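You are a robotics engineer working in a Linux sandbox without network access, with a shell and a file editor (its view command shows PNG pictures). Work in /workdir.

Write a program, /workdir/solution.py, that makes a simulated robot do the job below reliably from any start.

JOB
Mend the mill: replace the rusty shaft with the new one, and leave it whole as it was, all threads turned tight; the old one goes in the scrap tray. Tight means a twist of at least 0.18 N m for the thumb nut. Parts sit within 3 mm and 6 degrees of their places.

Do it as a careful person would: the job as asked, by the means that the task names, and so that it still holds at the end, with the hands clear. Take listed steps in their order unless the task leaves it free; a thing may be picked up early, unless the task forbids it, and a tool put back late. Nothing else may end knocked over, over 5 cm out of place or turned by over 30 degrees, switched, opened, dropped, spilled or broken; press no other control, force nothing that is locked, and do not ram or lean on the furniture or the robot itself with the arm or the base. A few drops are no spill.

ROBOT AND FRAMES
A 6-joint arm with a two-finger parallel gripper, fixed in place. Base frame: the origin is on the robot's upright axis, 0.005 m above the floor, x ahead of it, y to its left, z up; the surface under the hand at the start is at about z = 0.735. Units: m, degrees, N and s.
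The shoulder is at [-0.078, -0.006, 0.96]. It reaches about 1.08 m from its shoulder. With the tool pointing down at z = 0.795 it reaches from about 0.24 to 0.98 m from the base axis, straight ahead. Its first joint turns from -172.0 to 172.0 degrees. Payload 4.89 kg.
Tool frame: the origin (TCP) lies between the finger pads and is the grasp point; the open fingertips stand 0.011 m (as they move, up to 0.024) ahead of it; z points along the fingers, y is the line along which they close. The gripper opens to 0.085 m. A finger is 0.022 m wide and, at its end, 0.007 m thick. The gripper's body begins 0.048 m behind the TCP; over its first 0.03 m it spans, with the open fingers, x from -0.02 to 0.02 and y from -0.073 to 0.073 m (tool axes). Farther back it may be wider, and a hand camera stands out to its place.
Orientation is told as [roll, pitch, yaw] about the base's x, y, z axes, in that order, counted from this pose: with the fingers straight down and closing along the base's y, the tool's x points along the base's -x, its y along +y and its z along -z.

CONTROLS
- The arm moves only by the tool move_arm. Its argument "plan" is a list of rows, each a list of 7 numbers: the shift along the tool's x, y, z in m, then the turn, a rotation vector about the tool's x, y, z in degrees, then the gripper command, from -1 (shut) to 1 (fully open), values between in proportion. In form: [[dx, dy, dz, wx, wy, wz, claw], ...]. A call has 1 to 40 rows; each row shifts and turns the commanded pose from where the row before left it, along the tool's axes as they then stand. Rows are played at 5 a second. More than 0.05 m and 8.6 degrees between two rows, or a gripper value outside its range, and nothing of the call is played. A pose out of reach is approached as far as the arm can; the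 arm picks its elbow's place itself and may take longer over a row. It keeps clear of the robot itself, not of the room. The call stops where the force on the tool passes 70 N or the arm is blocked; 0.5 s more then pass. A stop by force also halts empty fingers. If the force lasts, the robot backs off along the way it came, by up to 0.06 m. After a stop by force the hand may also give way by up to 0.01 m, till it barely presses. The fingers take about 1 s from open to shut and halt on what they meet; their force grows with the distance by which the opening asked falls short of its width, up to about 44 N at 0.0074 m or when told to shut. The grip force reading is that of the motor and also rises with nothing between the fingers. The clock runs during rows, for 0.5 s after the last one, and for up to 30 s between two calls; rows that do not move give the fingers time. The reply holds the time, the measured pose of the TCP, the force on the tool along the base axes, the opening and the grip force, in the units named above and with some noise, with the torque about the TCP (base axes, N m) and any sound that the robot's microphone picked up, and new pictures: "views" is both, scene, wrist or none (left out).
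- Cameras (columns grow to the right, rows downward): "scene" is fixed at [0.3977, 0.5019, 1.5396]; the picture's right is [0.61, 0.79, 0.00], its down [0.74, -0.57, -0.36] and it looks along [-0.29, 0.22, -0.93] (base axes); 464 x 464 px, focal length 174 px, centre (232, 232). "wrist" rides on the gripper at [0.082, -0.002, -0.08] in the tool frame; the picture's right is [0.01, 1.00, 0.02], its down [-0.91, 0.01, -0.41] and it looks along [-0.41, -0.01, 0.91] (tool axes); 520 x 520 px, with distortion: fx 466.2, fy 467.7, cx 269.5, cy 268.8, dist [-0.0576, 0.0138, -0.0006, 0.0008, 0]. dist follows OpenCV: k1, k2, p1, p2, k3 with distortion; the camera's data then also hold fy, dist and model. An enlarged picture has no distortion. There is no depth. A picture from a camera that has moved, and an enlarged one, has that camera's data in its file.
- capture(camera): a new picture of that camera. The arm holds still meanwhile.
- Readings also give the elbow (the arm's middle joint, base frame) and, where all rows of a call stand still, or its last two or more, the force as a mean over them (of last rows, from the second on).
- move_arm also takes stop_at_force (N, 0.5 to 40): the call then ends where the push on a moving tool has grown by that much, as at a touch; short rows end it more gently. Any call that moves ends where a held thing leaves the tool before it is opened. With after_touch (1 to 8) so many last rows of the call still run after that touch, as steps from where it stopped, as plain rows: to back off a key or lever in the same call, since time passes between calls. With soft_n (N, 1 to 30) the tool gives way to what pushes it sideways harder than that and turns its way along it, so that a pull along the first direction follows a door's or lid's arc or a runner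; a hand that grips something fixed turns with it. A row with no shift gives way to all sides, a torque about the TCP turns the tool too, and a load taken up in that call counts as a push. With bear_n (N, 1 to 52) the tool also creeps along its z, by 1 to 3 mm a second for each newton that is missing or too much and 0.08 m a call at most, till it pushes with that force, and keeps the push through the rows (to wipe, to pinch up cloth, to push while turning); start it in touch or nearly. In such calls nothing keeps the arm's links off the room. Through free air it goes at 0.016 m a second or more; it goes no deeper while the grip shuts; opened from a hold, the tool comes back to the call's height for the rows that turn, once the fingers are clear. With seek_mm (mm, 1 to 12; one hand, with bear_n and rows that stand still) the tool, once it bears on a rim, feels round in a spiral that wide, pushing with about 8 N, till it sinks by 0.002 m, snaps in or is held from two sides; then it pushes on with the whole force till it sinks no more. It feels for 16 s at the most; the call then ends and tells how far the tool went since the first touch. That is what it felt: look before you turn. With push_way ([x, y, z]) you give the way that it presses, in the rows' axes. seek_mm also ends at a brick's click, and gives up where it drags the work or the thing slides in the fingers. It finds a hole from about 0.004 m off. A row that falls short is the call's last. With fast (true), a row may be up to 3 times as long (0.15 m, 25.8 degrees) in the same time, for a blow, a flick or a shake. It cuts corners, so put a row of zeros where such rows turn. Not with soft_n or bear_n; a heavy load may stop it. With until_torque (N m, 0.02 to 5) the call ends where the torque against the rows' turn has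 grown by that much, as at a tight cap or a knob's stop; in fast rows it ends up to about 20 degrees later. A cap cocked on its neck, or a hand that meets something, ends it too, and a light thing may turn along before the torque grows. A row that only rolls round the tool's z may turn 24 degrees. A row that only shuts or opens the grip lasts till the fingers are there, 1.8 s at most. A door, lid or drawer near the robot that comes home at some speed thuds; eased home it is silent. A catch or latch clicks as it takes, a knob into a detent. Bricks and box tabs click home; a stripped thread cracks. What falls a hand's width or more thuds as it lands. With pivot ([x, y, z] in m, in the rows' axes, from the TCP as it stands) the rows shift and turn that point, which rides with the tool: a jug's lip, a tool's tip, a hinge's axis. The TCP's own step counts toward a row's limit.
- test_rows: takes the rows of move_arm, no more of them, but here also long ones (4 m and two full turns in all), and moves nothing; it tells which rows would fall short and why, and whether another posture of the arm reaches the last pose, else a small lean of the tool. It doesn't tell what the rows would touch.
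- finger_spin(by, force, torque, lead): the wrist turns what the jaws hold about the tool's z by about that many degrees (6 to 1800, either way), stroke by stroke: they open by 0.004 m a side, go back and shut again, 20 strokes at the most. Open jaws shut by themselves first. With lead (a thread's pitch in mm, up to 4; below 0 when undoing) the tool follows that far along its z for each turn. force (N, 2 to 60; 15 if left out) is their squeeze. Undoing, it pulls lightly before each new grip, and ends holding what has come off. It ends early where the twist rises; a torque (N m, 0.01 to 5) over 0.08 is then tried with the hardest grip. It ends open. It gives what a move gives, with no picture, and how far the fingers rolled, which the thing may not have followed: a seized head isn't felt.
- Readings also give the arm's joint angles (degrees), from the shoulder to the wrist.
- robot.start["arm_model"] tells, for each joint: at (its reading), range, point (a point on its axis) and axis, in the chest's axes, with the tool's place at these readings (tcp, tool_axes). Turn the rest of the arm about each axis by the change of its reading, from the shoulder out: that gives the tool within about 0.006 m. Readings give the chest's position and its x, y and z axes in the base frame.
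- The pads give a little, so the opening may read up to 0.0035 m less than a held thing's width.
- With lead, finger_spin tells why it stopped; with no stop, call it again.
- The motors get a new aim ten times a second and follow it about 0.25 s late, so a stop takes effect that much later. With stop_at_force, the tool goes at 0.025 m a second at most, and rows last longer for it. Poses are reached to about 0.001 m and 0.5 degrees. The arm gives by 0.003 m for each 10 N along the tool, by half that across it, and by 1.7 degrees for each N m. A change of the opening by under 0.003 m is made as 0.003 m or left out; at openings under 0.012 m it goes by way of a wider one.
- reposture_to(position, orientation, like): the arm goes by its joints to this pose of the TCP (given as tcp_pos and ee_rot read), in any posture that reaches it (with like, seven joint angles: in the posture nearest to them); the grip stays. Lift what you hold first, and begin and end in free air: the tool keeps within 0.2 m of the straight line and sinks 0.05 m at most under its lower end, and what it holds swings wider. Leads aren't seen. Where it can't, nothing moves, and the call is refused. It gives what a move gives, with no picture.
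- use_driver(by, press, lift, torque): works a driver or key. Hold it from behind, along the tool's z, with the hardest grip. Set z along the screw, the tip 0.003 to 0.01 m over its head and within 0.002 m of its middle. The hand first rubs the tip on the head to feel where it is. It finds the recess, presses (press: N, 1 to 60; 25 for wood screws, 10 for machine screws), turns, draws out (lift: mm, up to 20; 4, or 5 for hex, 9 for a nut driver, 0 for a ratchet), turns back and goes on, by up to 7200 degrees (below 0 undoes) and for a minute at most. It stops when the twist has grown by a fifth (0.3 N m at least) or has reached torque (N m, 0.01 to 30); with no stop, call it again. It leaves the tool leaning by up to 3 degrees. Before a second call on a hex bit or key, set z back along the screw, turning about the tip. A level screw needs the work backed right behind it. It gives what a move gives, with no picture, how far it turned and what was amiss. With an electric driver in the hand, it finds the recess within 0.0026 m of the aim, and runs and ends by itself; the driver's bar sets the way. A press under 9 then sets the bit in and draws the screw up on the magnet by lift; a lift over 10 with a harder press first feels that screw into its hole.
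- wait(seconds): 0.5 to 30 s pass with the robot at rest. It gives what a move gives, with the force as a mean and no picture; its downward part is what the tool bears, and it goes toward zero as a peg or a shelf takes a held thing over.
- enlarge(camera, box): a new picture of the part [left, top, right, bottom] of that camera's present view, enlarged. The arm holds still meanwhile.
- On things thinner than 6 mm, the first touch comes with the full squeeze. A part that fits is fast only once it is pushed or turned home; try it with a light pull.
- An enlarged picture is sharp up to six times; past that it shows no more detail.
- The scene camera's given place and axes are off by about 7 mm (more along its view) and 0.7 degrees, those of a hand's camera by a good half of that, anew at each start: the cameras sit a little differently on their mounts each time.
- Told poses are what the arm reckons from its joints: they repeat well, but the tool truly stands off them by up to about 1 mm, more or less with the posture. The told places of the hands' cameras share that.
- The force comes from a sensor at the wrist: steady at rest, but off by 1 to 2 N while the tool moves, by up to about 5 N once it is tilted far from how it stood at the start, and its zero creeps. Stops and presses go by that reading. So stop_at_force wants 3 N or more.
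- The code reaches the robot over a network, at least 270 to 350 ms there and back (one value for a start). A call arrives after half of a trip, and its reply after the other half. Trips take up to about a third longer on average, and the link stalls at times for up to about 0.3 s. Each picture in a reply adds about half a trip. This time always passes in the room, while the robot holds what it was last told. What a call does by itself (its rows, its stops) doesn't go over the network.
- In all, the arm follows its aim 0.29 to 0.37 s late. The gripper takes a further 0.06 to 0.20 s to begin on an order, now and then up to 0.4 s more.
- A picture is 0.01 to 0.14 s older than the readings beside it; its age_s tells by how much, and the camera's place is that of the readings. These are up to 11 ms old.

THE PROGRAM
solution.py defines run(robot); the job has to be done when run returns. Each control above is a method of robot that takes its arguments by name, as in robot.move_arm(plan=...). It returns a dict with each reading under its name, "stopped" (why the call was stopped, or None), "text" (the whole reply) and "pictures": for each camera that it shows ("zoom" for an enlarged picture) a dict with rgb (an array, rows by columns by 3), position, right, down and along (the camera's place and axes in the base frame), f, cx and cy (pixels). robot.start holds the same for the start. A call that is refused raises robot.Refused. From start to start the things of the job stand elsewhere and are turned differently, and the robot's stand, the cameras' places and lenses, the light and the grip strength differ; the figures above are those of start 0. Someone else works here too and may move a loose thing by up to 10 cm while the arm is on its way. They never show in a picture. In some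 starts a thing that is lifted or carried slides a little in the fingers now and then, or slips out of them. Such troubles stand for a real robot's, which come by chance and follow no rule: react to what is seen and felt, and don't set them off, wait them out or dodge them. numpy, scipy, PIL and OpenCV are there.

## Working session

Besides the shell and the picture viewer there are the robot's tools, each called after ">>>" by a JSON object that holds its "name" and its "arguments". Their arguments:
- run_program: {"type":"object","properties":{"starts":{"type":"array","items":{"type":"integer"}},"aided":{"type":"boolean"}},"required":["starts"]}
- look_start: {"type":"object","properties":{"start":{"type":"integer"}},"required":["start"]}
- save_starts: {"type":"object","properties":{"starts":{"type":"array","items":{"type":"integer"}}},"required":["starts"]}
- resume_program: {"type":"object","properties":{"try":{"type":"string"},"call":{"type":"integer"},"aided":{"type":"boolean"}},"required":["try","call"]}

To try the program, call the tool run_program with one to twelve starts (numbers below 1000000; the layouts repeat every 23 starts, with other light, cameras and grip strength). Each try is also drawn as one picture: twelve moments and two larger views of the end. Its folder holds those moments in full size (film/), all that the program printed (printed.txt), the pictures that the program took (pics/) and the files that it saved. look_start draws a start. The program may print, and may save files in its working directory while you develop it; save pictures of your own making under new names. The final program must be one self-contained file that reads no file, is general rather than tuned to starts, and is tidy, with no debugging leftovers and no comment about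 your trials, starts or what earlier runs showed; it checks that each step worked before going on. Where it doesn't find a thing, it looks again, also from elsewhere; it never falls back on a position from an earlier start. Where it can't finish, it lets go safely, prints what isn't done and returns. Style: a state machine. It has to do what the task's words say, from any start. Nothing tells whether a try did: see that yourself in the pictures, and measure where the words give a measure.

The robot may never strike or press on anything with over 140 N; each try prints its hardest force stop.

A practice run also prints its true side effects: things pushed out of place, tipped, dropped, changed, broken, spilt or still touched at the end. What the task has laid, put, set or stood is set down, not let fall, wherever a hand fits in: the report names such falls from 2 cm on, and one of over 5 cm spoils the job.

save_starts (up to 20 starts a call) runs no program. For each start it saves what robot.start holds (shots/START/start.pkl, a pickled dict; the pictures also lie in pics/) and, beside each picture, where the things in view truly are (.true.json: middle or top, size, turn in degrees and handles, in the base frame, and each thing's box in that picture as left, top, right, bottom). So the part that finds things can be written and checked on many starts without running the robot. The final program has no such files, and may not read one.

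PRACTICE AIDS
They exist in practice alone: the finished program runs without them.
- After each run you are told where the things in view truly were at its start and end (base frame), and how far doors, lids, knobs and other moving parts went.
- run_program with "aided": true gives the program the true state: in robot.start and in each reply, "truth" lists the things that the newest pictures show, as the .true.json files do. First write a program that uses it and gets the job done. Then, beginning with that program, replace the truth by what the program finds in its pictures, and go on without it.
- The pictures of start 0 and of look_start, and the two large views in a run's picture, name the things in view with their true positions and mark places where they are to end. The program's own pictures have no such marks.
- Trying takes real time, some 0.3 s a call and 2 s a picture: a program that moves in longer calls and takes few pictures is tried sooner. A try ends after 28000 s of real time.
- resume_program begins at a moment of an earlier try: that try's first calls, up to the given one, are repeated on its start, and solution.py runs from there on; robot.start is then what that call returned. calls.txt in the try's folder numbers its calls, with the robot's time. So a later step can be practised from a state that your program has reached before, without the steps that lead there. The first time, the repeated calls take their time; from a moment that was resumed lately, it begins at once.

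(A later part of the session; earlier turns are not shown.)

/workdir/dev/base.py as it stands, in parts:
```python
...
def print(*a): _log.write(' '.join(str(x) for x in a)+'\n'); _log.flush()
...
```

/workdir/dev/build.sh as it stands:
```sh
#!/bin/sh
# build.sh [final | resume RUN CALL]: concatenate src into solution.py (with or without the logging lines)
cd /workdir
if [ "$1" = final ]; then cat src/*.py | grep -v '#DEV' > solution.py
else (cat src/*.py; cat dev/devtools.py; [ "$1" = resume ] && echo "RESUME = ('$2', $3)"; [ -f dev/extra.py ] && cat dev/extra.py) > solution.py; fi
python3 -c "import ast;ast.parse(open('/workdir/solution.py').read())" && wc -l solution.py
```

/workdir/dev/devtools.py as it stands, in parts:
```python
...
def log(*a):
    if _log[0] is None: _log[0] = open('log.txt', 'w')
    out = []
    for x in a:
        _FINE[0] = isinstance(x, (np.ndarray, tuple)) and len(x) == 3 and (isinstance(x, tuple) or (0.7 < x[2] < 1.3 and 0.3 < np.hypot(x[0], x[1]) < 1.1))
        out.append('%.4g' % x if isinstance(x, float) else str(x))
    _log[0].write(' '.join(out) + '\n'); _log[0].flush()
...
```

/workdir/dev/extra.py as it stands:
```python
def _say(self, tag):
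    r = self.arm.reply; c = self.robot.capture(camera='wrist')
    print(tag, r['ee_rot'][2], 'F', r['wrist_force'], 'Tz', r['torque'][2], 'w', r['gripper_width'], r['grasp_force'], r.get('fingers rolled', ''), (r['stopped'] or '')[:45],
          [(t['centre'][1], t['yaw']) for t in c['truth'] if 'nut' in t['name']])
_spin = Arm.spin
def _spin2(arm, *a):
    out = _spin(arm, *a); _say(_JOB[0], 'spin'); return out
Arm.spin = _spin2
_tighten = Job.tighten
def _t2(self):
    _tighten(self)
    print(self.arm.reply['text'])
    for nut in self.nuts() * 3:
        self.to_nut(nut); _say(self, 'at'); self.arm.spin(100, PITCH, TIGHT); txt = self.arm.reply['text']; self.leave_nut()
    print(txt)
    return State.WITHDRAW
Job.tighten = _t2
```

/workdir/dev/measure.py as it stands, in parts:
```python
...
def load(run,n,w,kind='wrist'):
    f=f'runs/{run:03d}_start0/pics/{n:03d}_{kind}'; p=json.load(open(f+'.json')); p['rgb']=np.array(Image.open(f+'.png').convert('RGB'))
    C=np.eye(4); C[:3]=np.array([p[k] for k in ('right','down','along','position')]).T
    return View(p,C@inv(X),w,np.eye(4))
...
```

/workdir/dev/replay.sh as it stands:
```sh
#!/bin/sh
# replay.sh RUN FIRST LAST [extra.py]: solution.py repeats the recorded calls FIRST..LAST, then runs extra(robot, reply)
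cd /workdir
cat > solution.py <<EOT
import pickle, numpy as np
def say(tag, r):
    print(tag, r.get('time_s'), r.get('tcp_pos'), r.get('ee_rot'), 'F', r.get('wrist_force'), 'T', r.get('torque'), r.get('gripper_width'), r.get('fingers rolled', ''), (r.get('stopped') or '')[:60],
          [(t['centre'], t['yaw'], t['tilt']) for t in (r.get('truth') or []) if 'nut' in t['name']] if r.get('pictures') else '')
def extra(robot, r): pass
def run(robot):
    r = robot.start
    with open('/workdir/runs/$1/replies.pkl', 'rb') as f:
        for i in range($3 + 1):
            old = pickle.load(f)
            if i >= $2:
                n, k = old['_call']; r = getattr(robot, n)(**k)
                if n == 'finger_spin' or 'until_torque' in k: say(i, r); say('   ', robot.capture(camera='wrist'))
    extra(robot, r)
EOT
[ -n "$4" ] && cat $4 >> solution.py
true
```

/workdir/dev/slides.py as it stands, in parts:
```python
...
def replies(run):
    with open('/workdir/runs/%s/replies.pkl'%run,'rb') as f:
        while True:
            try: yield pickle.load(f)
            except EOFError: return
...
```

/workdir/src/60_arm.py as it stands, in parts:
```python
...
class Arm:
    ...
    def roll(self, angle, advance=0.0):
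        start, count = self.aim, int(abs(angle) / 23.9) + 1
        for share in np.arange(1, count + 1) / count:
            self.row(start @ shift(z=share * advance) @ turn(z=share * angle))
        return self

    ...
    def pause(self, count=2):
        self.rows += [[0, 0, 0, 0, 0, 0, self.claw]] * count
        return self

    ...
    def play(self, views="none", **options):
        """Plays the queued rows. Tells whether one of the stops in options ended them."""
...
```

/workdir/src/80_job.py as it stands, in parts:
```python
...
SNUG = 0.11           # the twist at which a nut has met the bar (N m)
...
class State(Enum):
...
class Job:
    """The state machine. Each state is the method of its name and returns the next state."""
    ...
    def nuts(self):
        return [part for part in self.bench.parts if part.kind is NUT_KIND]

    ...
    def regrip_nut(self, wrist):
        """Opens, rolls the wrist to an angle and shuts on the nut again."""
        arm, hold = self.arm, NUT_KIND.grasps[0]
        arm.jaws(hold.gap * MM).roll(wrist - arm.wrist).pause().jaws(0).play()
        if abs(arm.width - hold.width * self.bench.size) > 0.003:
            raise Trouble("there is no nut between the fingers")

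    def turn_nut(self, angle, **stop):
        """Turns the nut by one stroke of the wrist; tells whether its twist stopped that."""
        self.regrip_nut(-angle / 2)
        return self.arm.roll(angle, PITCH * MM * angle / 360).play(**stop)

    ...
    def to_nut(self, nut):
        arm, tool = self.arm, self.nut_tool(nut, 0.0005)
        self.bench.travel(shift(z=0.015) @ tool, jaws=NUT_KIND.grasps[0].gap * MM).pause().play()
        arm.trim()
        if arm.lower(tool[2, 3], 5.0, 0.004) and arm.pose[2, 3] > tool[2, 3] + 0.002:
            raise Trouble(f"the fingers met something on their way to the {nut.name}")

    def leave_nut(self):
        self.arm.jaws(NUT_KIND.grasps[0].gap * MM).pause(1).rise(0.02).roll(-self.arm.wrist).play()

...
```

>>> {"name": "resume_program", "arguments": {"try": "031_start4601", "call": 266, "aided": true}}

```text
start 4601: the program ran to its end; ended at 1163 s after 67 calls; force stops 0; side effects: none; picture: runs/033_start4601/film.png
truly, at the start (base frame, m): new shaft middle [0.766, 0.22, 0.793], turned 170.0 degrees; ring burr middle [0.688, 0.238, 0.82], turned -94.0 degrees; brass hopper middle [0.688, 0.238, 0.848], turned -94.0 degrees; bridge bar middle [0.688, 0.237, 0.876], turned -94.0 degrees; spacer collar middle [0.688, 0.237, 0.891], turned -94.0 degrees; mill crank middle [0.686, 0.198, 0.922], turned -94.0 degrees; thumb nut middle [0.692, 0.294, 0.889], turned -138.0 degrees; rusty shaft middle [0.688, 0.237, 0.857], turned -94.0 degrees; scrap tray top [0.617, -0.073, 0.736], turned -77.0 degrees
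truly, at the end (base frame, m): new shaft middle [0.688, 0.237, 0.856], turned 166.0 degrees; ring burr middle [0.688, 0.238, 0.82], turned -94.0 degrees; brass hopper middle [0.688, 0.237, 0.848], turned -94.0 degrees; bridge bar middle [0.689, 0.237, 0.876], turned -94.0 degrees; spacer collar middle [0.583, 0.088, 0.743], turned -93.0 degrees; mill crank middle [0.539, 0.193, 0.755], turned -93.0 degrees; thumb nut middle [0.692, 0.294, 0.888], turned 14.0 degrees; thumb nut middle [0.684, 0.181, 0.888], turned -76.0 degrees; rusty shaft middle [0.617, -0.073, 0.749], turned -167.0 degrees; scrap tray top [0.617, -0.073, 0.736], turned -77.0 degrees; grounds box middle [0.674, 0.239, 0.767], turned -94.0 degrees; wooden block middle [0.752, 0.05, 0.748], turned -112.0 degrees; scrap tray middle [0.617, -0.073, 0.751], turned -77.0 degrees
.0), (0.181, -69.0)]
spin -11.1 F [-0.9, 0.4, -0.3] Tz 0.02 w 0.0367 0.0 29.0 the twist at the wrist rose to the torque ask [(0.181, -74.0)]
spin -16.9 F [-0.9, 0.5, -0.4] Tz 0.02 w 0.0385 0.1 5.0 the twist at the wrist rose to the torque ask [(0.294, 19.0), (0.181, -74.0)]
spin -4.0 F [-0.9, 0.4, -0.4] Tz 0.03 w 0.0364 0.0 0.0 the twist at the wrist rose to the torque ask [(0.181, -76.0)]
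time_s: 1030.1
tcp_pos: [0.6857, 0.1821, 0.9297]
ee_rot: [-0.1, -0.2, 4.5]
wrist_force: [-0.8, 0.7, -0.6]
torque: [-0.08, -0.13, 0.01]
gripper_width: 0.0364
grasp_force: 0.1
joint angles: [4.4, 25.7, 0.0, 90.2, 116.1, 90.1, -0.1]
elbow: [0.243, 0.0209, 1.343]
joints allow a turn about the tool's z of: [170.0, -170.0]
chest position: [-0.0, -0.0, 0.96]
chest axes: [[1.0, 0.0, 0.0], [0.0, 1.0, 0.0], [0.0, 0.0, 1.0]]
at -3.7 F [-1.0, 0.6, -0.1] Tz 0.03 w 0.0364 0.1   [(0.294, 19.0), (0.181, -76.0)]
spin -18.2 F [-0.7, 0.9, -0.6] Tz 0.02 w 0.0385 0.1 0.0 the twist at the wrist rose to the torque ask [(0.294, 17.0), (0.181, -76.0)]
at -4.0 F [-0.8, 0.8, -0.2] Tz 0.03 w 0.0353 0.1   [(0.181, -76.0)]
spin -4.7 F [-0.7, 0.7, -0.3] Tz 0.03 w 0.0364 0.0 0.0 the twist at the wrist rose to the torque ask [(0.181, -76.0)]
at -3.9 F [-1.1, 0.6, -0.2] Tz 0.02 w 0.0364 0.1   [(0.294, 17.0), (0.181, -76.0)]
spin -20.2 F [-0.7, 0.1, -0.2] Tz 0.03 w 0.0385 0.1 0.0 the twist at the wrist rose to the torque ask [(0.294, 15.0), (0.181, -76.0)]
at -3.6 F [-0.9, 0.3, -0.5] Tz 0.0 w 0.0353 0.1   [(0.181, -76.0)]
spin -4.8 F [-0.8, 0.6, -0.7] Tz 0.03 w 0.0364 0.0 0.0 the twist at the wrist rose to the torque ask [(0.181, -76.0)]
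at -3.8 F [-0.6, 0.6, -0.4] Tz 0.02 w 0.0364 0.0   [(0.294, 15.0), (0.181, -76.0)]
spin -21.9 F [-0.7, 0.4, -0.6] Tz 0.01 w 0.0385 0.1 15.0 the twist at the wrist rose to the torque ask [(0.294, 14.0), (0.181, -76.0)]
at -3.6 F [-0.9, 0.1, 0.1] Tz 0.01 w 0.0353 0.0   [(0.181, -76.0)]
spin -5.7 F [-1.1, 0.7, -0.2] Tz 0.02 w 0.0364 0.0 0.0 the twist at the wrist rose to the torque ask [(0.181, -76.0)]
time_s: 1157.9
tcp_pos: [0.6849, 0.1821, 0.91]
ee_rot: [0.1, 0.0, -5.7]
wrist_force: [-1.1, 0.7, -0.2]
mean force: [-0.97, 0.67, -0.29]
torque: [-0.1, -0.19, 0.02]
gripper_width: 0.0364
grasp_force: 0.0
joint angles: [4.3, 26.9, 0.0, 91.6, 118.5, 89.9, 10.0]
elbow: [0.2511, 0.022, 1.3389]
chest position: [-0.0, -0.0, 0.96]
chest axes: [[1.0, 0.0, 0.0], [0.0, 1.0, 0.0], [0.0, 0.0, 1.0]]
fingers rolled: 0.0
strokes: 2
stopped: the twist at the wrist rose to the torque asked for
```

```bash
cd /workdir; head -8 runs/033_start4601/printed.txt | cut -c1-200; cat > /tmp/x.py <<'EOF'
def extra(robot, r):
    say('start', r); say('   ', robot.capture(camera='wrist'))
EOF
dev/replay.sh 031_start4601 1 0 /tmp/x.py; python3 - <<'EOF'
import pickle
f=open('/workdir/runs/031_start4601/replies.pkl','rb')
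for i in range(339):
    r=pickle.load(f)
    if i in (273,274,275,279,283,284,287,291,292): print(i, r.get('strokes'), r.get('fingers rolled'), r['joint angles'][-1], r['grasp_force'], r['_call'][1].get('plan') if i in (275,284) else '')
EOF
```

```text
spin -20.5 F [-0.8, 0.2, -0.3] Tz 0.04 w 0.0385 0.0 39.0 the twist at the wrist rose to the torque ask [(0.294, 15.0), (0.181, -69.0)]
spin -11.1 F [-0.9, 0.4, -0.3] Tz 0.02 w 0.0367 0.0 29.0 the twist at the wrist rose to the torque ask [(0.181, -74.0)]
spin -16.9 F [-0.9, 0.5, -0.4] Tz 0.02 w 0.0385 0.1 5.0 the twist at the wrist rose to the torque ask [(0.294, 19.0), (0.181, -74.0)]
spin -4.0 F [-0.9, 0.4, -0.4] Tz 0.03 w 0.0364 0.0 0.0 the twist at the wrist rose to the torque ask [(0.181, -76.0)]
time_s: 1030.1
tcp_pos: [0.6857, 0.1821, 0.9297]
ee_rot: [-0.1, -0.2, 4.5]
wrist_force: [-0.8, 0.7, -0.6]
273 None None -75.2 44.0 
274 None None -2.8 43.0 
275 None None -3.2 0.1 [[0.0, 0.0, 0.0, 0.0, 0.0, 0.0, -0.17647058823529405], [0.0, 0.0, 0.0, 0.0, 0.0, 0.0, -0.17647058823529405], [0.0, 0.0, -0.02, 0.0, 0.0, -0.0, -0.17647058823529405], [0.0, 0.0, 0.0, -0.0, 0.0, 2.8, -0.17647058823529405]]
279 2 51.0 37.2 0.1 
283 2 0.0 9.3 0.1 
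284 None None -0.3 0.1 [[0.0, 0.0, 0.0, 0.0, 0.0, 0.0, -0.17647058823529405], [0.0, 0.0, 0.0, 0.0, 0.0, 0.0, -0.17647058823529405], [-0.0, 0.0, -0.02, -0.0, 0.0, -0.0, -0.17647058823529405], [0.0, 0.0, 0.0, 0.0, 0.0, -9.3, -0.17647058823529405]]
287 2 18.0 40.9 0.1 
291 2 0.0 9.9 0.1 
292 None None 0.0 0.0 
```

>>> {"name": "resume_program", "arguments": {"try": "031_start4601", "call": 282, "aided": true}}

```text
start 4601: the program ran to its end; ended at 966 s after 1 calls; force stops 0; side effects: the hand isn't clear of mill nut; picture: runs/034_start4601/film.png
truly, at the start (base frame, m): new shaft middle [0.766, 0.22, 0.793], turned 170.0 degrees; ring burr middle [0.688, 0.238, 0.82], turned -94.0 degrees; brass hopper middle [0.688, 0.238, 0.848], turned -94.0 degrees; bridge bar middle [0.688, 0.237, 0.876], turned -94.0 degrees; spacer collar middle [0.688, 0.237, 0.891], turned -94.0 degrees; mill crank middle [0.686, 0.198, 0.922], turned -94.0 degrees; thumb nut middle [0.692, 0.294, 0.889], turned -138.0 degrees; rusty shaft middle [0.688, 0.237, 0.857], turned -94.0 degrees; scrap tray top [0.617, -0.073, 0.736], turned -77.0 degrees
truly, at the end (base frame, m): new shaft middle [0.688, 0.237, 0.856], turned 166.0 degrees; ring burr middle [0.688, 0.238, 0.82], turned -94.0 degrees; brass hopper middle [0.688, 0.237, 0.848], turned -94.0 degrees; bridge bar middle [0.689, 0.237, 0.876], turned -94.0 degrees; spacer collar middle [0.583, 0.088, 0.743], turned -93.0 degrees; mill crank middle [0.539, 0.193, 0.755], turned -93.0 degrees; thumb nut middle [0.684, 0.181, 0.888], turned -62.0 degrees; rusty shaft middle [0.617, -0.073, 0.749], turned -167.0 degrees; scrap tray top [0.617, -0.073, 0.736], turned -77.0 degrees; grounds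 box middle [0.674, 0.239, 0.767], turned -94.0 degrees; wooden block middle [0.752, 0.05, 0.748], turned -112.0 degrees; scrap tray middle [0.617, -0.073, 0.751], turned -77.0 degrees
start 965.6 [0.6843, 0.1819, 0.91] [0.0, -0.1, -4.1] F [-0.6, 0.5, -0.3] T [-0.05, -0.1, 0.03] 0.0353   
    None None None F None T None None   [([0.684, 0.181, 0.888], -62.0, 0)]
```

>>> {"name": "resume_program", "arguments": {"try": "031_start4601", "call": 290, "aided": true}}

```text
start 4601: the program ran to its end; ended at 1009 s after 1 calls; force stops 0; side effects: the hand isn't clear of mill nut; picture: runs/035_start4601/film.png
truly, at the start (base frame, m): new shaft middle [0.766, 0.22, 0.793], turned 170.0 degrees; ring burr middle [0.688, 0.238, 0.82], turned -94.0 degrees; brass hopper middle [0.688, 0.238, 0.848], turned -94.0 degrees; bridge bar middle [0.688, 0.237, 0.876], turned -94.0 degrees; spacer collar middle [0.688, 0.237, 0.891], turned -94.0 degrees; mill crank middle [0.686, 0.198, 0.922], turned -94.0 degrees; thumb nut middle [0.692, 0.294, 0.889], turned -138.0 degrees; rusty shaft middle [0.688, 0.237, 0.857], turned -94.0 degrees; scrap tray top [0.617, -0.073, 0.736], turned -77.0 degrees
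truly, at the end (base frame, m): new shaft middle [0.688, 0.237, 0.856], turned 166.0 degrees; ring burr middle [0.688, 0.238, 0.82], turned -94.0 degrees; brass hopper middle [0.688, 0.237, 0.848], turned -94.0 degrees; bridge bar middle [0.689, 0.237, 0.876], turned -94.0 degrees; spacer collar middle [0.583, 0.088, 0.743], turned -93.0 degrees; mill crank middle [0.539, 0.193, 0.755], turned -93.0 degrees; thumb nut middle [0.684, 0.181, 0.888], turned -62.0 degrees; rusty shaft middle [0.617, -0.073, 0.749], turned -167.0 degrees; scrap tray top [0.617, -0.073, 0.736], turned -77.0 degrees; grounds box middle [0.674, 0.239, 0.767], turned -94.0 degrees; wooden block middle [0.752, 0.05, 0.748], turned -112.0 degrees; scrap tray middle [0.617, -0.073, 0.751], turned -77.0 degrees
start 1008.8 [0.6846, 0.1821, 0.9094] [-0.1, 0.0, -3.7] F [-0.8, 0.3, -0.5] T [-0.05, -0.13, 0.03] 0.0353   
    None None None F None T None None   [([0.684, 0.181, 0.888], -62.0, 0)]
```

```bash
cd /workdir && cat > dev/extra.py <<'EOF'
def _say(self, tag):
    r = self.arm.reply; c = self.robot.capture(camera='wrist')
    log('@', tag, r['ee_rot'][2], 'F', r['wrist_force'], 'Tz', r['torque'][2], 'w', r['gripper_width'], r['grasp_force'], (r['stopped'] or '')[:35],
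          [t['yaw'] for t in c['truth'] if 'nut' in t['name'] and abs(t['centre'][1] - r['tcp_pos'][1]) < .02])
def _t2(self):
    arm = self.arm; L, R = self.nuts()
    self.to_nut(R); self.turn_nut(150, until_torque=SNUG); _say(self, 'snug'); self.leave_nut()
    for nut in (L, R, L, R):
        self.to_nut(nut); zero = arm.reply['torque'][2]; _say(self, nut.name)
        self.regrip_nut(-30); _say(self, 'shut')
        for k in range(30):
            arm.roll(3).pause(1).play()
            if zero - arm.reply['torque'][2] > .07 or k < 3: _say(self, 'roll')
            if zero - arm.reply['torque'][2] > .3: break
        arm.pause(10).play(); _say(self, 'rest')
        self.leave_nut(); _say(self, 'left')
    return State.WITHDRAW
Job.tighten = _t2
EOF
dev/build.sh resume 031_start4601 266
```

```text
2119 solution.py
```

>>> {"name": "resume_program", "arguments": {"try": "031_start4601", "call": 266, "aided": true}}

```text
start 4601: the program ran to its end; ended at 1177 s after 177 calls; force stops 0; side effects: none; picture: runs/036_start4601/film.png
truly, at the start (base frame, m): new shaft middle [0.766, 0.22, 0.793], turned 170.0 degrees; ring burr middle [0.688, 0.238, 0.82], turned -94.0 degrees; brass hopper middle [0.688, 0.238, 0.848], turned -94.0 degrees; bridge bar middle [0.688, 0.237, 0.876], turned -94.0 degrees; spacer collar middle [0.688, 0.237, 0.891], turned -94.0 degrees; mill crank middle [0.686, 0.198, 0.922], turned -94.0 degrees; thumb nut middle [0.692, 0.294, 0.889], turned -138.0 degrees; rusty shaft middle [0.688, 0.237, 0.857], turned -94.0 degrees; scrap tray top [0.617, -0.073, 0.736], turned -77.0 degrees
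truly, at the end (base frame, m): new shaft middle [0.688, 0.237, 0.856], turned 166.0 degrees; ring burr middle [0.688, 0.238, 0.82], turned -94.0 degrees; brass hopper middle [0.688, 0.237, 0.848], turned -94.0 degrees; bridge bar middle [0.689, 0.237, 0.876], turned -94.0 degrees; spacer collar middle [0.583, 0.088, 0.743], turned -93.0 degrees; mill crank middle [0.539, 0.193, 0.755], turned -93.0 degrees; thumb nut middle [0.692, 0.294, 0.888], turned -10.0 degrees; thumb nut middle [0.684, 0.181, 0.888], turned -84.0 degrees; rusty shaft middle [0.617, -0.073, 0.749], turned -167.0 degrees; scrap tray top [0.617, -0.073, 0.736], turned -77.0 degrees; grounds box middle [0.674, 0.239, 0.767], turned -94.0 degrees; wooden block middle [0.752, 0.05, 0.748], turned -112.0 degrees; scrap tray middle [0.617, -0.073, 0.751], turned -77.0 degrees
```

```bash
cd /workdir; grep "^@\|SOUND" runs/036_start4601/log.txt | cut -c1-140
```

```text
@ snug 12.2 F [-0.6, 0.1, 0.3] Tz -0.09 w 0.0245 44.2 stopped in row 4: the torque grew b [-61.0]
@ left nut -4.2 F [-0.6, 0.7, -0.8] Tz 0.05 w 0.0353 0  [57.0]
@ shut 44.3 F [-1.6, 1.5, -0.1] Tz 0.07 w 0.0252 44.1  [57.0]
@ roll 41.2 F [-0.8, 0.8, -0.6] Tz 0.07 w 0.0252 43.6  [54.0]
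@ roll 38.1 F [-0.5, 0.6, -0.4] Tz 0.08 w 0.0252 44  [51.0]
@ roll 35.3 F [-1.3, 0.2, 0.4] Tz 0.08 w 0.0252 44.2  [48.0]
@ rest -45.5 F [-0.4, 0.7, -0.3] Tz 0.23 w 0.0248 43.6  [-4.0]
@ left 13.4 F [-0.8, 0.4, -0.7] Tz 0.02 w 0.0349 0.1  [-4.0]
@ right nut -3.9 F [-0.7, 0.8, -0.2] Tz 0.04 w 0.0349 0.1  [-61.0]
@ shut 34.2 F [-0.5, 0.7, 0.3] Tz -0.02 w 0.0252 43.9  [-61.0]
@ roll 31.8 F [-0.2, -0.1, -0.3] Tz 0.3 w 0.0252 44.2  [-61.0]
@ roll 28.9 F [-0.7, 0.1, 0.0] Tz 0.34 w 0.0252 44.1  [-62.0]
@ roll 25.7 F [-0.7, -0.3, -0.2] Tz 0.22 w 0.0252 43.2  [-62.0]
@ rest -55.6 F [0.4, 0.9, -0.6] Tz 0.15 w 0.0252 43.5  [-77.0]
@ left 4.2 F [-0.7, 0.3, -0.4] Tz 0.02 w 0.0353 0.1  [-77.0]
@ left nut -4.1 F [-0.5, 0.5, -0.4] Tz 0.01 w 0.0353 0  [-4.0]
@ shut 43.9 F [-1.2, 1.1, 0.1] Tz 0.04 w 0.0252 44  [-4.0]
@ roll 41.1 F [-0.6, 0.8, -0.4] Tz 0.18 w 0.0252 43.7  [-4.0]
@ roll 38.2 F [-1.1, 0.6, -0.1] Tz 0.1 w 0.0248 44.3  [-4.0]
@ roll 35.3 F [-0.5, 0.9, -0.1] Tz 0.09 w 0.0245 44  [-4.0]
@ rest -45.9 F [0.1, 0.6, -0.6] Tz 0.05 w 0.0241 43.9  [-10.0]
@ left 13.8 F [-0.7, 0.6, -0.6] Tz 0 w 0.0353 0.1  [-10.0]
@ right nut -4 F [-0.6, 0.2, -0.3] Tz 0.02 w 0.0353 0.1  [-77.0]
@ shut 34.3 F [-1.8, 0.7, -0.4] Tz -0.04 w 0.0245 43.3  [-77.0]
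@ roll 31.8 F [-0.7, 0.2, -0.5] Tz 0.28 w 0.0241 43.7  [-77.0]
@ roll 29.1 F [-1.0, 0.2, -0.5] Tz 0.37 w 0.0245 44.1  [-77.0]
@ roll 26.4 F [-0.9, 0.5, -0.2] Tz 0.56 w 0.0248 43.7  [-78.0]
@ roll -4.8 F [-0.9, 0.6, -0.3] Tz -0.07 w 0.0245 44.3  [-80.0]
@ rest -55.4 F [0.5, 1.4, -0.3] Tz 0.21 w 0.0248 43.9  [-84.0]
@ left 4.1 F [-0.8, 0.5, -0.8] Tz -0.01 w 0.0349 0.1  [-84.0]
```

```bash
cd /workdir && ls && ls dev src && cat dev/extra.py && cat src/60_arm.py
```

```text
dev
pics
runs
shots
solution.py
src
start0
dev:
base.py
build.sh
calib.pkl
calls.py
conf.py
data.py
devtools.py
dims.py
drops.py
e1.py
e2.py
e3.py
e4.py
e5.py
e6.py
e7.py
e8.py
ed.py
extra.py
last.sh
layouts.py
lib.py
m.py
measure.py
refit.py
replay.sh
rests.py
slides.py
sum.sh
tail.sh
track.py
unused.py
versions

src:
10_geometry.py
20_solids.py
30_models.py
40_fitting.py
50_search.py
60_arm.py
70_bench.py
80_job.py
def _say(self, tag):
    r = self.arm.reply; c = self.robot.capture(camera='wrist')
    log('@', tag, r['ee_rot'][2], 'F', r['wrist_force'], 'Tz', r['torque'][2], 'w', r['gripper_width'], r['grasp_force'], (r['stopped'] or '')[:35],
          [t['yaw'] for t in c['truth'] if 'nut' in t['name'] and abs(t['centre'][1] - r['tcp_pos'][1]) < .02])
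def _t2(self):
    arm = self.arm; L, R = self.nuts()
    self.to_nut(R); self.turn_nut(150, until_torque=SNUG); _say(self, 'snug'); self.leave_nut()
    for nut in (L, R, L, R):
        self.to_nut(nut); zero = arm.reply['torque'][2]; _say(self, nut.name)
        self.regrip_nut(-30); _say(self, 'shut')
        for k in range(30):
            arm.roll(3).pause(1).play()
            if zero - arm.reply['torque'][2] > .07 or k < 3: _say(self, 'roll')
            if zero - arm.reply['torque'][2] > .3: break
        arm.pause(10).play(); _say(self, 'rest')
        self.leave_nut(); _say(self, 'left')
    return State.WITHDRAW
Job.tighten = _t2
# --------------------------------------------------------------------------------------- arm

class Trouble(Exception):
    """A step did not work as it should."""


class OutOfReach(Trouble):
    """The arm fell short of a pose."""


class Arm:
    """Moves the hand through poses in the base frame and takes pictures with its camera.

    The methods line, roll, jaws and pause queue rows; play sends them.
    """
    OPEN = 0.085
    UPPER_ARM, FOREARM, WRIST_OFFSET, WRIST, HAND = 0.425, 0.392, 0.134, 0.1, 0.242

    def __init__(self, robot):
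        self.robot, self.reply = robot, robot.start
        self.aim, self.claw, self.rows = self.pose, 2 * min(self.width / self.OPEN, 1) - 1, []
        self.shoulder = np.add(robot.start["chest position"], robot.start["arm_model"]["point"][0])
        self.mount = np.eye(4)
        self.first = View(robot.start["pictures"]["wrist"], self.pose, self.width, self.mount)
        self.held_width = None

    @property
    def pose(self):
        return tool_pose(self.reply)

    @property
    def width(self):
        return self.reply["gripper_width"]

    @property
    def wrist(self):
        return self.reply["joint angles"][-1]

    def polar(self, pose):
        """A tool pose's bearing and distance from the first joint, and its yaw off that bearing."""
        out = pose[:2, 3] - self.shoulder[:2]
        bearing = heading(out)
        return bearing, np.hypot(*out), wrap(heading(pose[:, 1]) - 80 - bearing) - 10

    def bearing(self, point):
        return heading(np.subtract(point[:2], self.shoulder[:2]))

    def posture(self, pose):
        """For a tool pose, how far the upper arm leans forward, and how much the arm is stretched."""
        wrist = apply(pose, [0, 0, -self.HAND]) - self.shoulder
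        aside = np.degrees(np.arcsin(min(1.0, self.WRIST_OFFSET / np.hypot(*wrist[:2]))))
        out = turn(z=heading(wrist) - aside)[:3, 0]
        link = np.array([-pose[2, 2], pose[:3, 2] @ out])
        end = np.array([wrist @ out, wrist[2]]) - self.WRIST * link / np.linalg.norm(link)
        span = np.linalg.norm(end)
        cosine = (self.UPPER_ARM ** 2 + span ** 2 - self.FOREARM ** 2) / (2 * self.UPPER_ARM * span)
        lean = np.degrees(np.arctan2(*end) - np.arccos(min(1.0, cosine)))
        return lean, span / (self.UPPER_ARM + self.FOREARM)

    def reaches(self, pose):
        lean, stretch = self.posture(pose)
        return lean > -10 and stretch < 0.985 and abs(self.polar(pose)[2]) < 165 and pose[2, 2] < -0.4

    def within_reach(self, pose):
        """The pose, moved out if the upper arm would meet the robot's body, or in if it is too far."""
        step = shift(*apply(turn(z=self.polar(pose)[0]), [0.005, 0, 0]))
        for _ in range(40):
            lean, stretch = self.posture(pose)
            if lean > -11 and stretch < 0.99:
                break
            pose = (step if stretch < 0.99 else inv(step)) @ pose
        return pose

    def row(self, pose):
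        """Queues one row to a pose. The robot reads rows to 0.1 mm and 0.01 degrees."""
        move = inv(self.aim) @ pose
        step = [*np.round(move[:3, 3], 4), *np.round(rotvec(move), 2)]
        self.rows.append([*step, self.claw])
        self.aim = self.aim @ nudge(step)

    def line(self, pose, step=0.04):
        start, move = self.aim, inv(self.aim) @ pose
        count = int(max(np.linalg.norm(move[:3, 3]) / step, np.linalg.norm(rotvec(move)) / 8.4)) + 1
        for share in np.arange(1, count + 1) / count:
            self.row(between(start, pose, share))
        return self

    def rise(self, height, step=0.04):
        return self.line(shift(z=height) @ self.aim, step)

    def roll(self, angle, advance=0.0):
        start, count = self.aim, int(abs(angle) / 23.9) + 1
        for share in np.arange(1, count + 1) / count:
            self.row(start @ shift(z=share * advance) @ turn(z=share * angle))
        return self

    def jaws(self, width):
        self.claw = 2 * width / self.OPEN - 1
        return self.pause(1)

    def pause(self, count=2):
        self.rows += [[0, 0, 0, 0, 0, 0, self.claw]] * count
        return self

    def arc(self, goal, step=0.035):
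        """Poses from the present one to the goal that swing round the first joint."""
        def frame(bearing, distance, yaw, z):
            return shift(*self.shoulder[:2], z) @ turn(z=bearing) @ shift(distance) @ turn(z=yaw)

        a, b = (np.array([*self.polar(pose), pose[2, 3]]) for pose in (self.aim, goal))
        leans = inv(frame(*a)) @ self.aim, inv(frame(*b)) @ goal
        swing, out, yaw, _ = b - a
        length = np.hypot(np.radians(swing) * max(a[1], b[1]), out)
        angle = np.hypot(swing + yaw, np.linalg.norm(rotvec(inv(leans[0]) @ leans[1])))
        return [frame(*(a + share * (b - a))) @ between(*leans, share)
                for share in np.linspace(0, 1, int(max(length / step, angle / 8)) + 2)]

    def play(self, views="none", **options):
        """Plays the queued rows. Tells whether one of the stops in options ended them."""
        rows, self.rows = np.array(self.rows, float).tolist(), []
        for first in range(0, len(rows), 40):
            last = first + 40 >= len(rows)
            self.reply = self.robot.move_arm(plan=rows[first:first + 40], **options,
                                             views=views if last else "none")
            stopped = self.reply["stopped"] or ""
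            short = "out of reach" in self.reply["text"]
            if stopped or short: "as much as" in stopped or log("   stop:", stopped[:90] or "OUT OF REACH", self.reply["tcp_pos"], self.reply["wrist_force"])  #DEV
            if "as much as" in stopped:
                self.aim = at(self.aim, [*self.aim[:2, 3], self.pose[2, 3]])
            elif stopped or short:
                self.aim = self.pose
            if self.held_width and ("left the tool" in stopped or self.width < self.held_width / 4):
                self.held_width = None
                raise Trouble("the part left the fingers")
            if stopped and not options:
                raise Trouble(stopped)
            if stopped:
                return True
            if short:
                raise OutOfReach("a pose is out of reach")
        return False

    def halt(self):
        """Forgets the queued rows."""
        self.rows, self.aim = [], self.pose

    def spin(self, angle, pitch, torque):
        """Turns what is between the jaws; tells whether the torque was reached."""
        self.reply = self.robot.finger_spin(by=angle, lead=pitch, force=30, torque=torque)
        self.aim = self.pose
        log("   spin", self.reply["fingers rolled"], (self.reply["stopped"] or "")[:60], self.reply["time_s"])  #DEV
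        return "torque asked for" in (self.reply["stopped"] or "")

    def trim(self):
        """In free air, takes out what the hand stands off its aim."""
        for _ in range(2):
            goal, off = self.aim, inv(self.pose) @ self.aim
            if np.abs(off[:3, 3]).max() < 0.0008 and np.abs(rotvec(off)).max() < 0.5:
                return
            log("   trim", off[:3, 3] * 1000, rotvec(off))  #DEV
            self.aim = self.pose
            self.line(goal).pause().play()

    def lower(self, z, force=4.0, step=0.002):
        """Feels straight down towards a height; tells whether the hand met something."""
        return self.rise(z - self.aim[2, 3], step).play(stop_at_force=force)

    def viewpoint(self, target, distance, yaw, lean):
        """The tool pose that has the target in the middle of the picture."""
        pose = down(yaw, lean)
        return at(pose, target - apply(pose @ self.first.told, [0, 0, distance]))

    def look(self):
        """Plays the queued rows, comes to rest and takes a picture."""
        self.pause().play(views="wrist")
        pictures = self.reply["pictures"] or self.robot.capture(camera="wrist")["pictures"]
        return View(pictures["wrist"], self.pose, self.width, self.mount)

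    def glance(self):
        """Like look, but content with as far as the arm gets."""
        try:
            return self.look()
        except OutOfReach:
            return self.look()

    def zoom(self, point, radius):
        """An enlarged picture of the surroundings of a point."""
        local = apply(inv(self.pose @ self.mount @ self.first.told), point)
        half = int(np.clip(self.first.focal[0] * radius / local[2], 44, 200))
        middle = self.first.centre + self.first.focal * local[:2] / local[2]
        u, v = middle.clip(half, self.first.size - half).astype(int).tolist()
        reply = self.robot.enlarge(camera="wrist", box=[u - half, v - half, u + half, v + half])
        return View(reply["pictures"]["zoom"], self.pose, self.width, self.mount)
```

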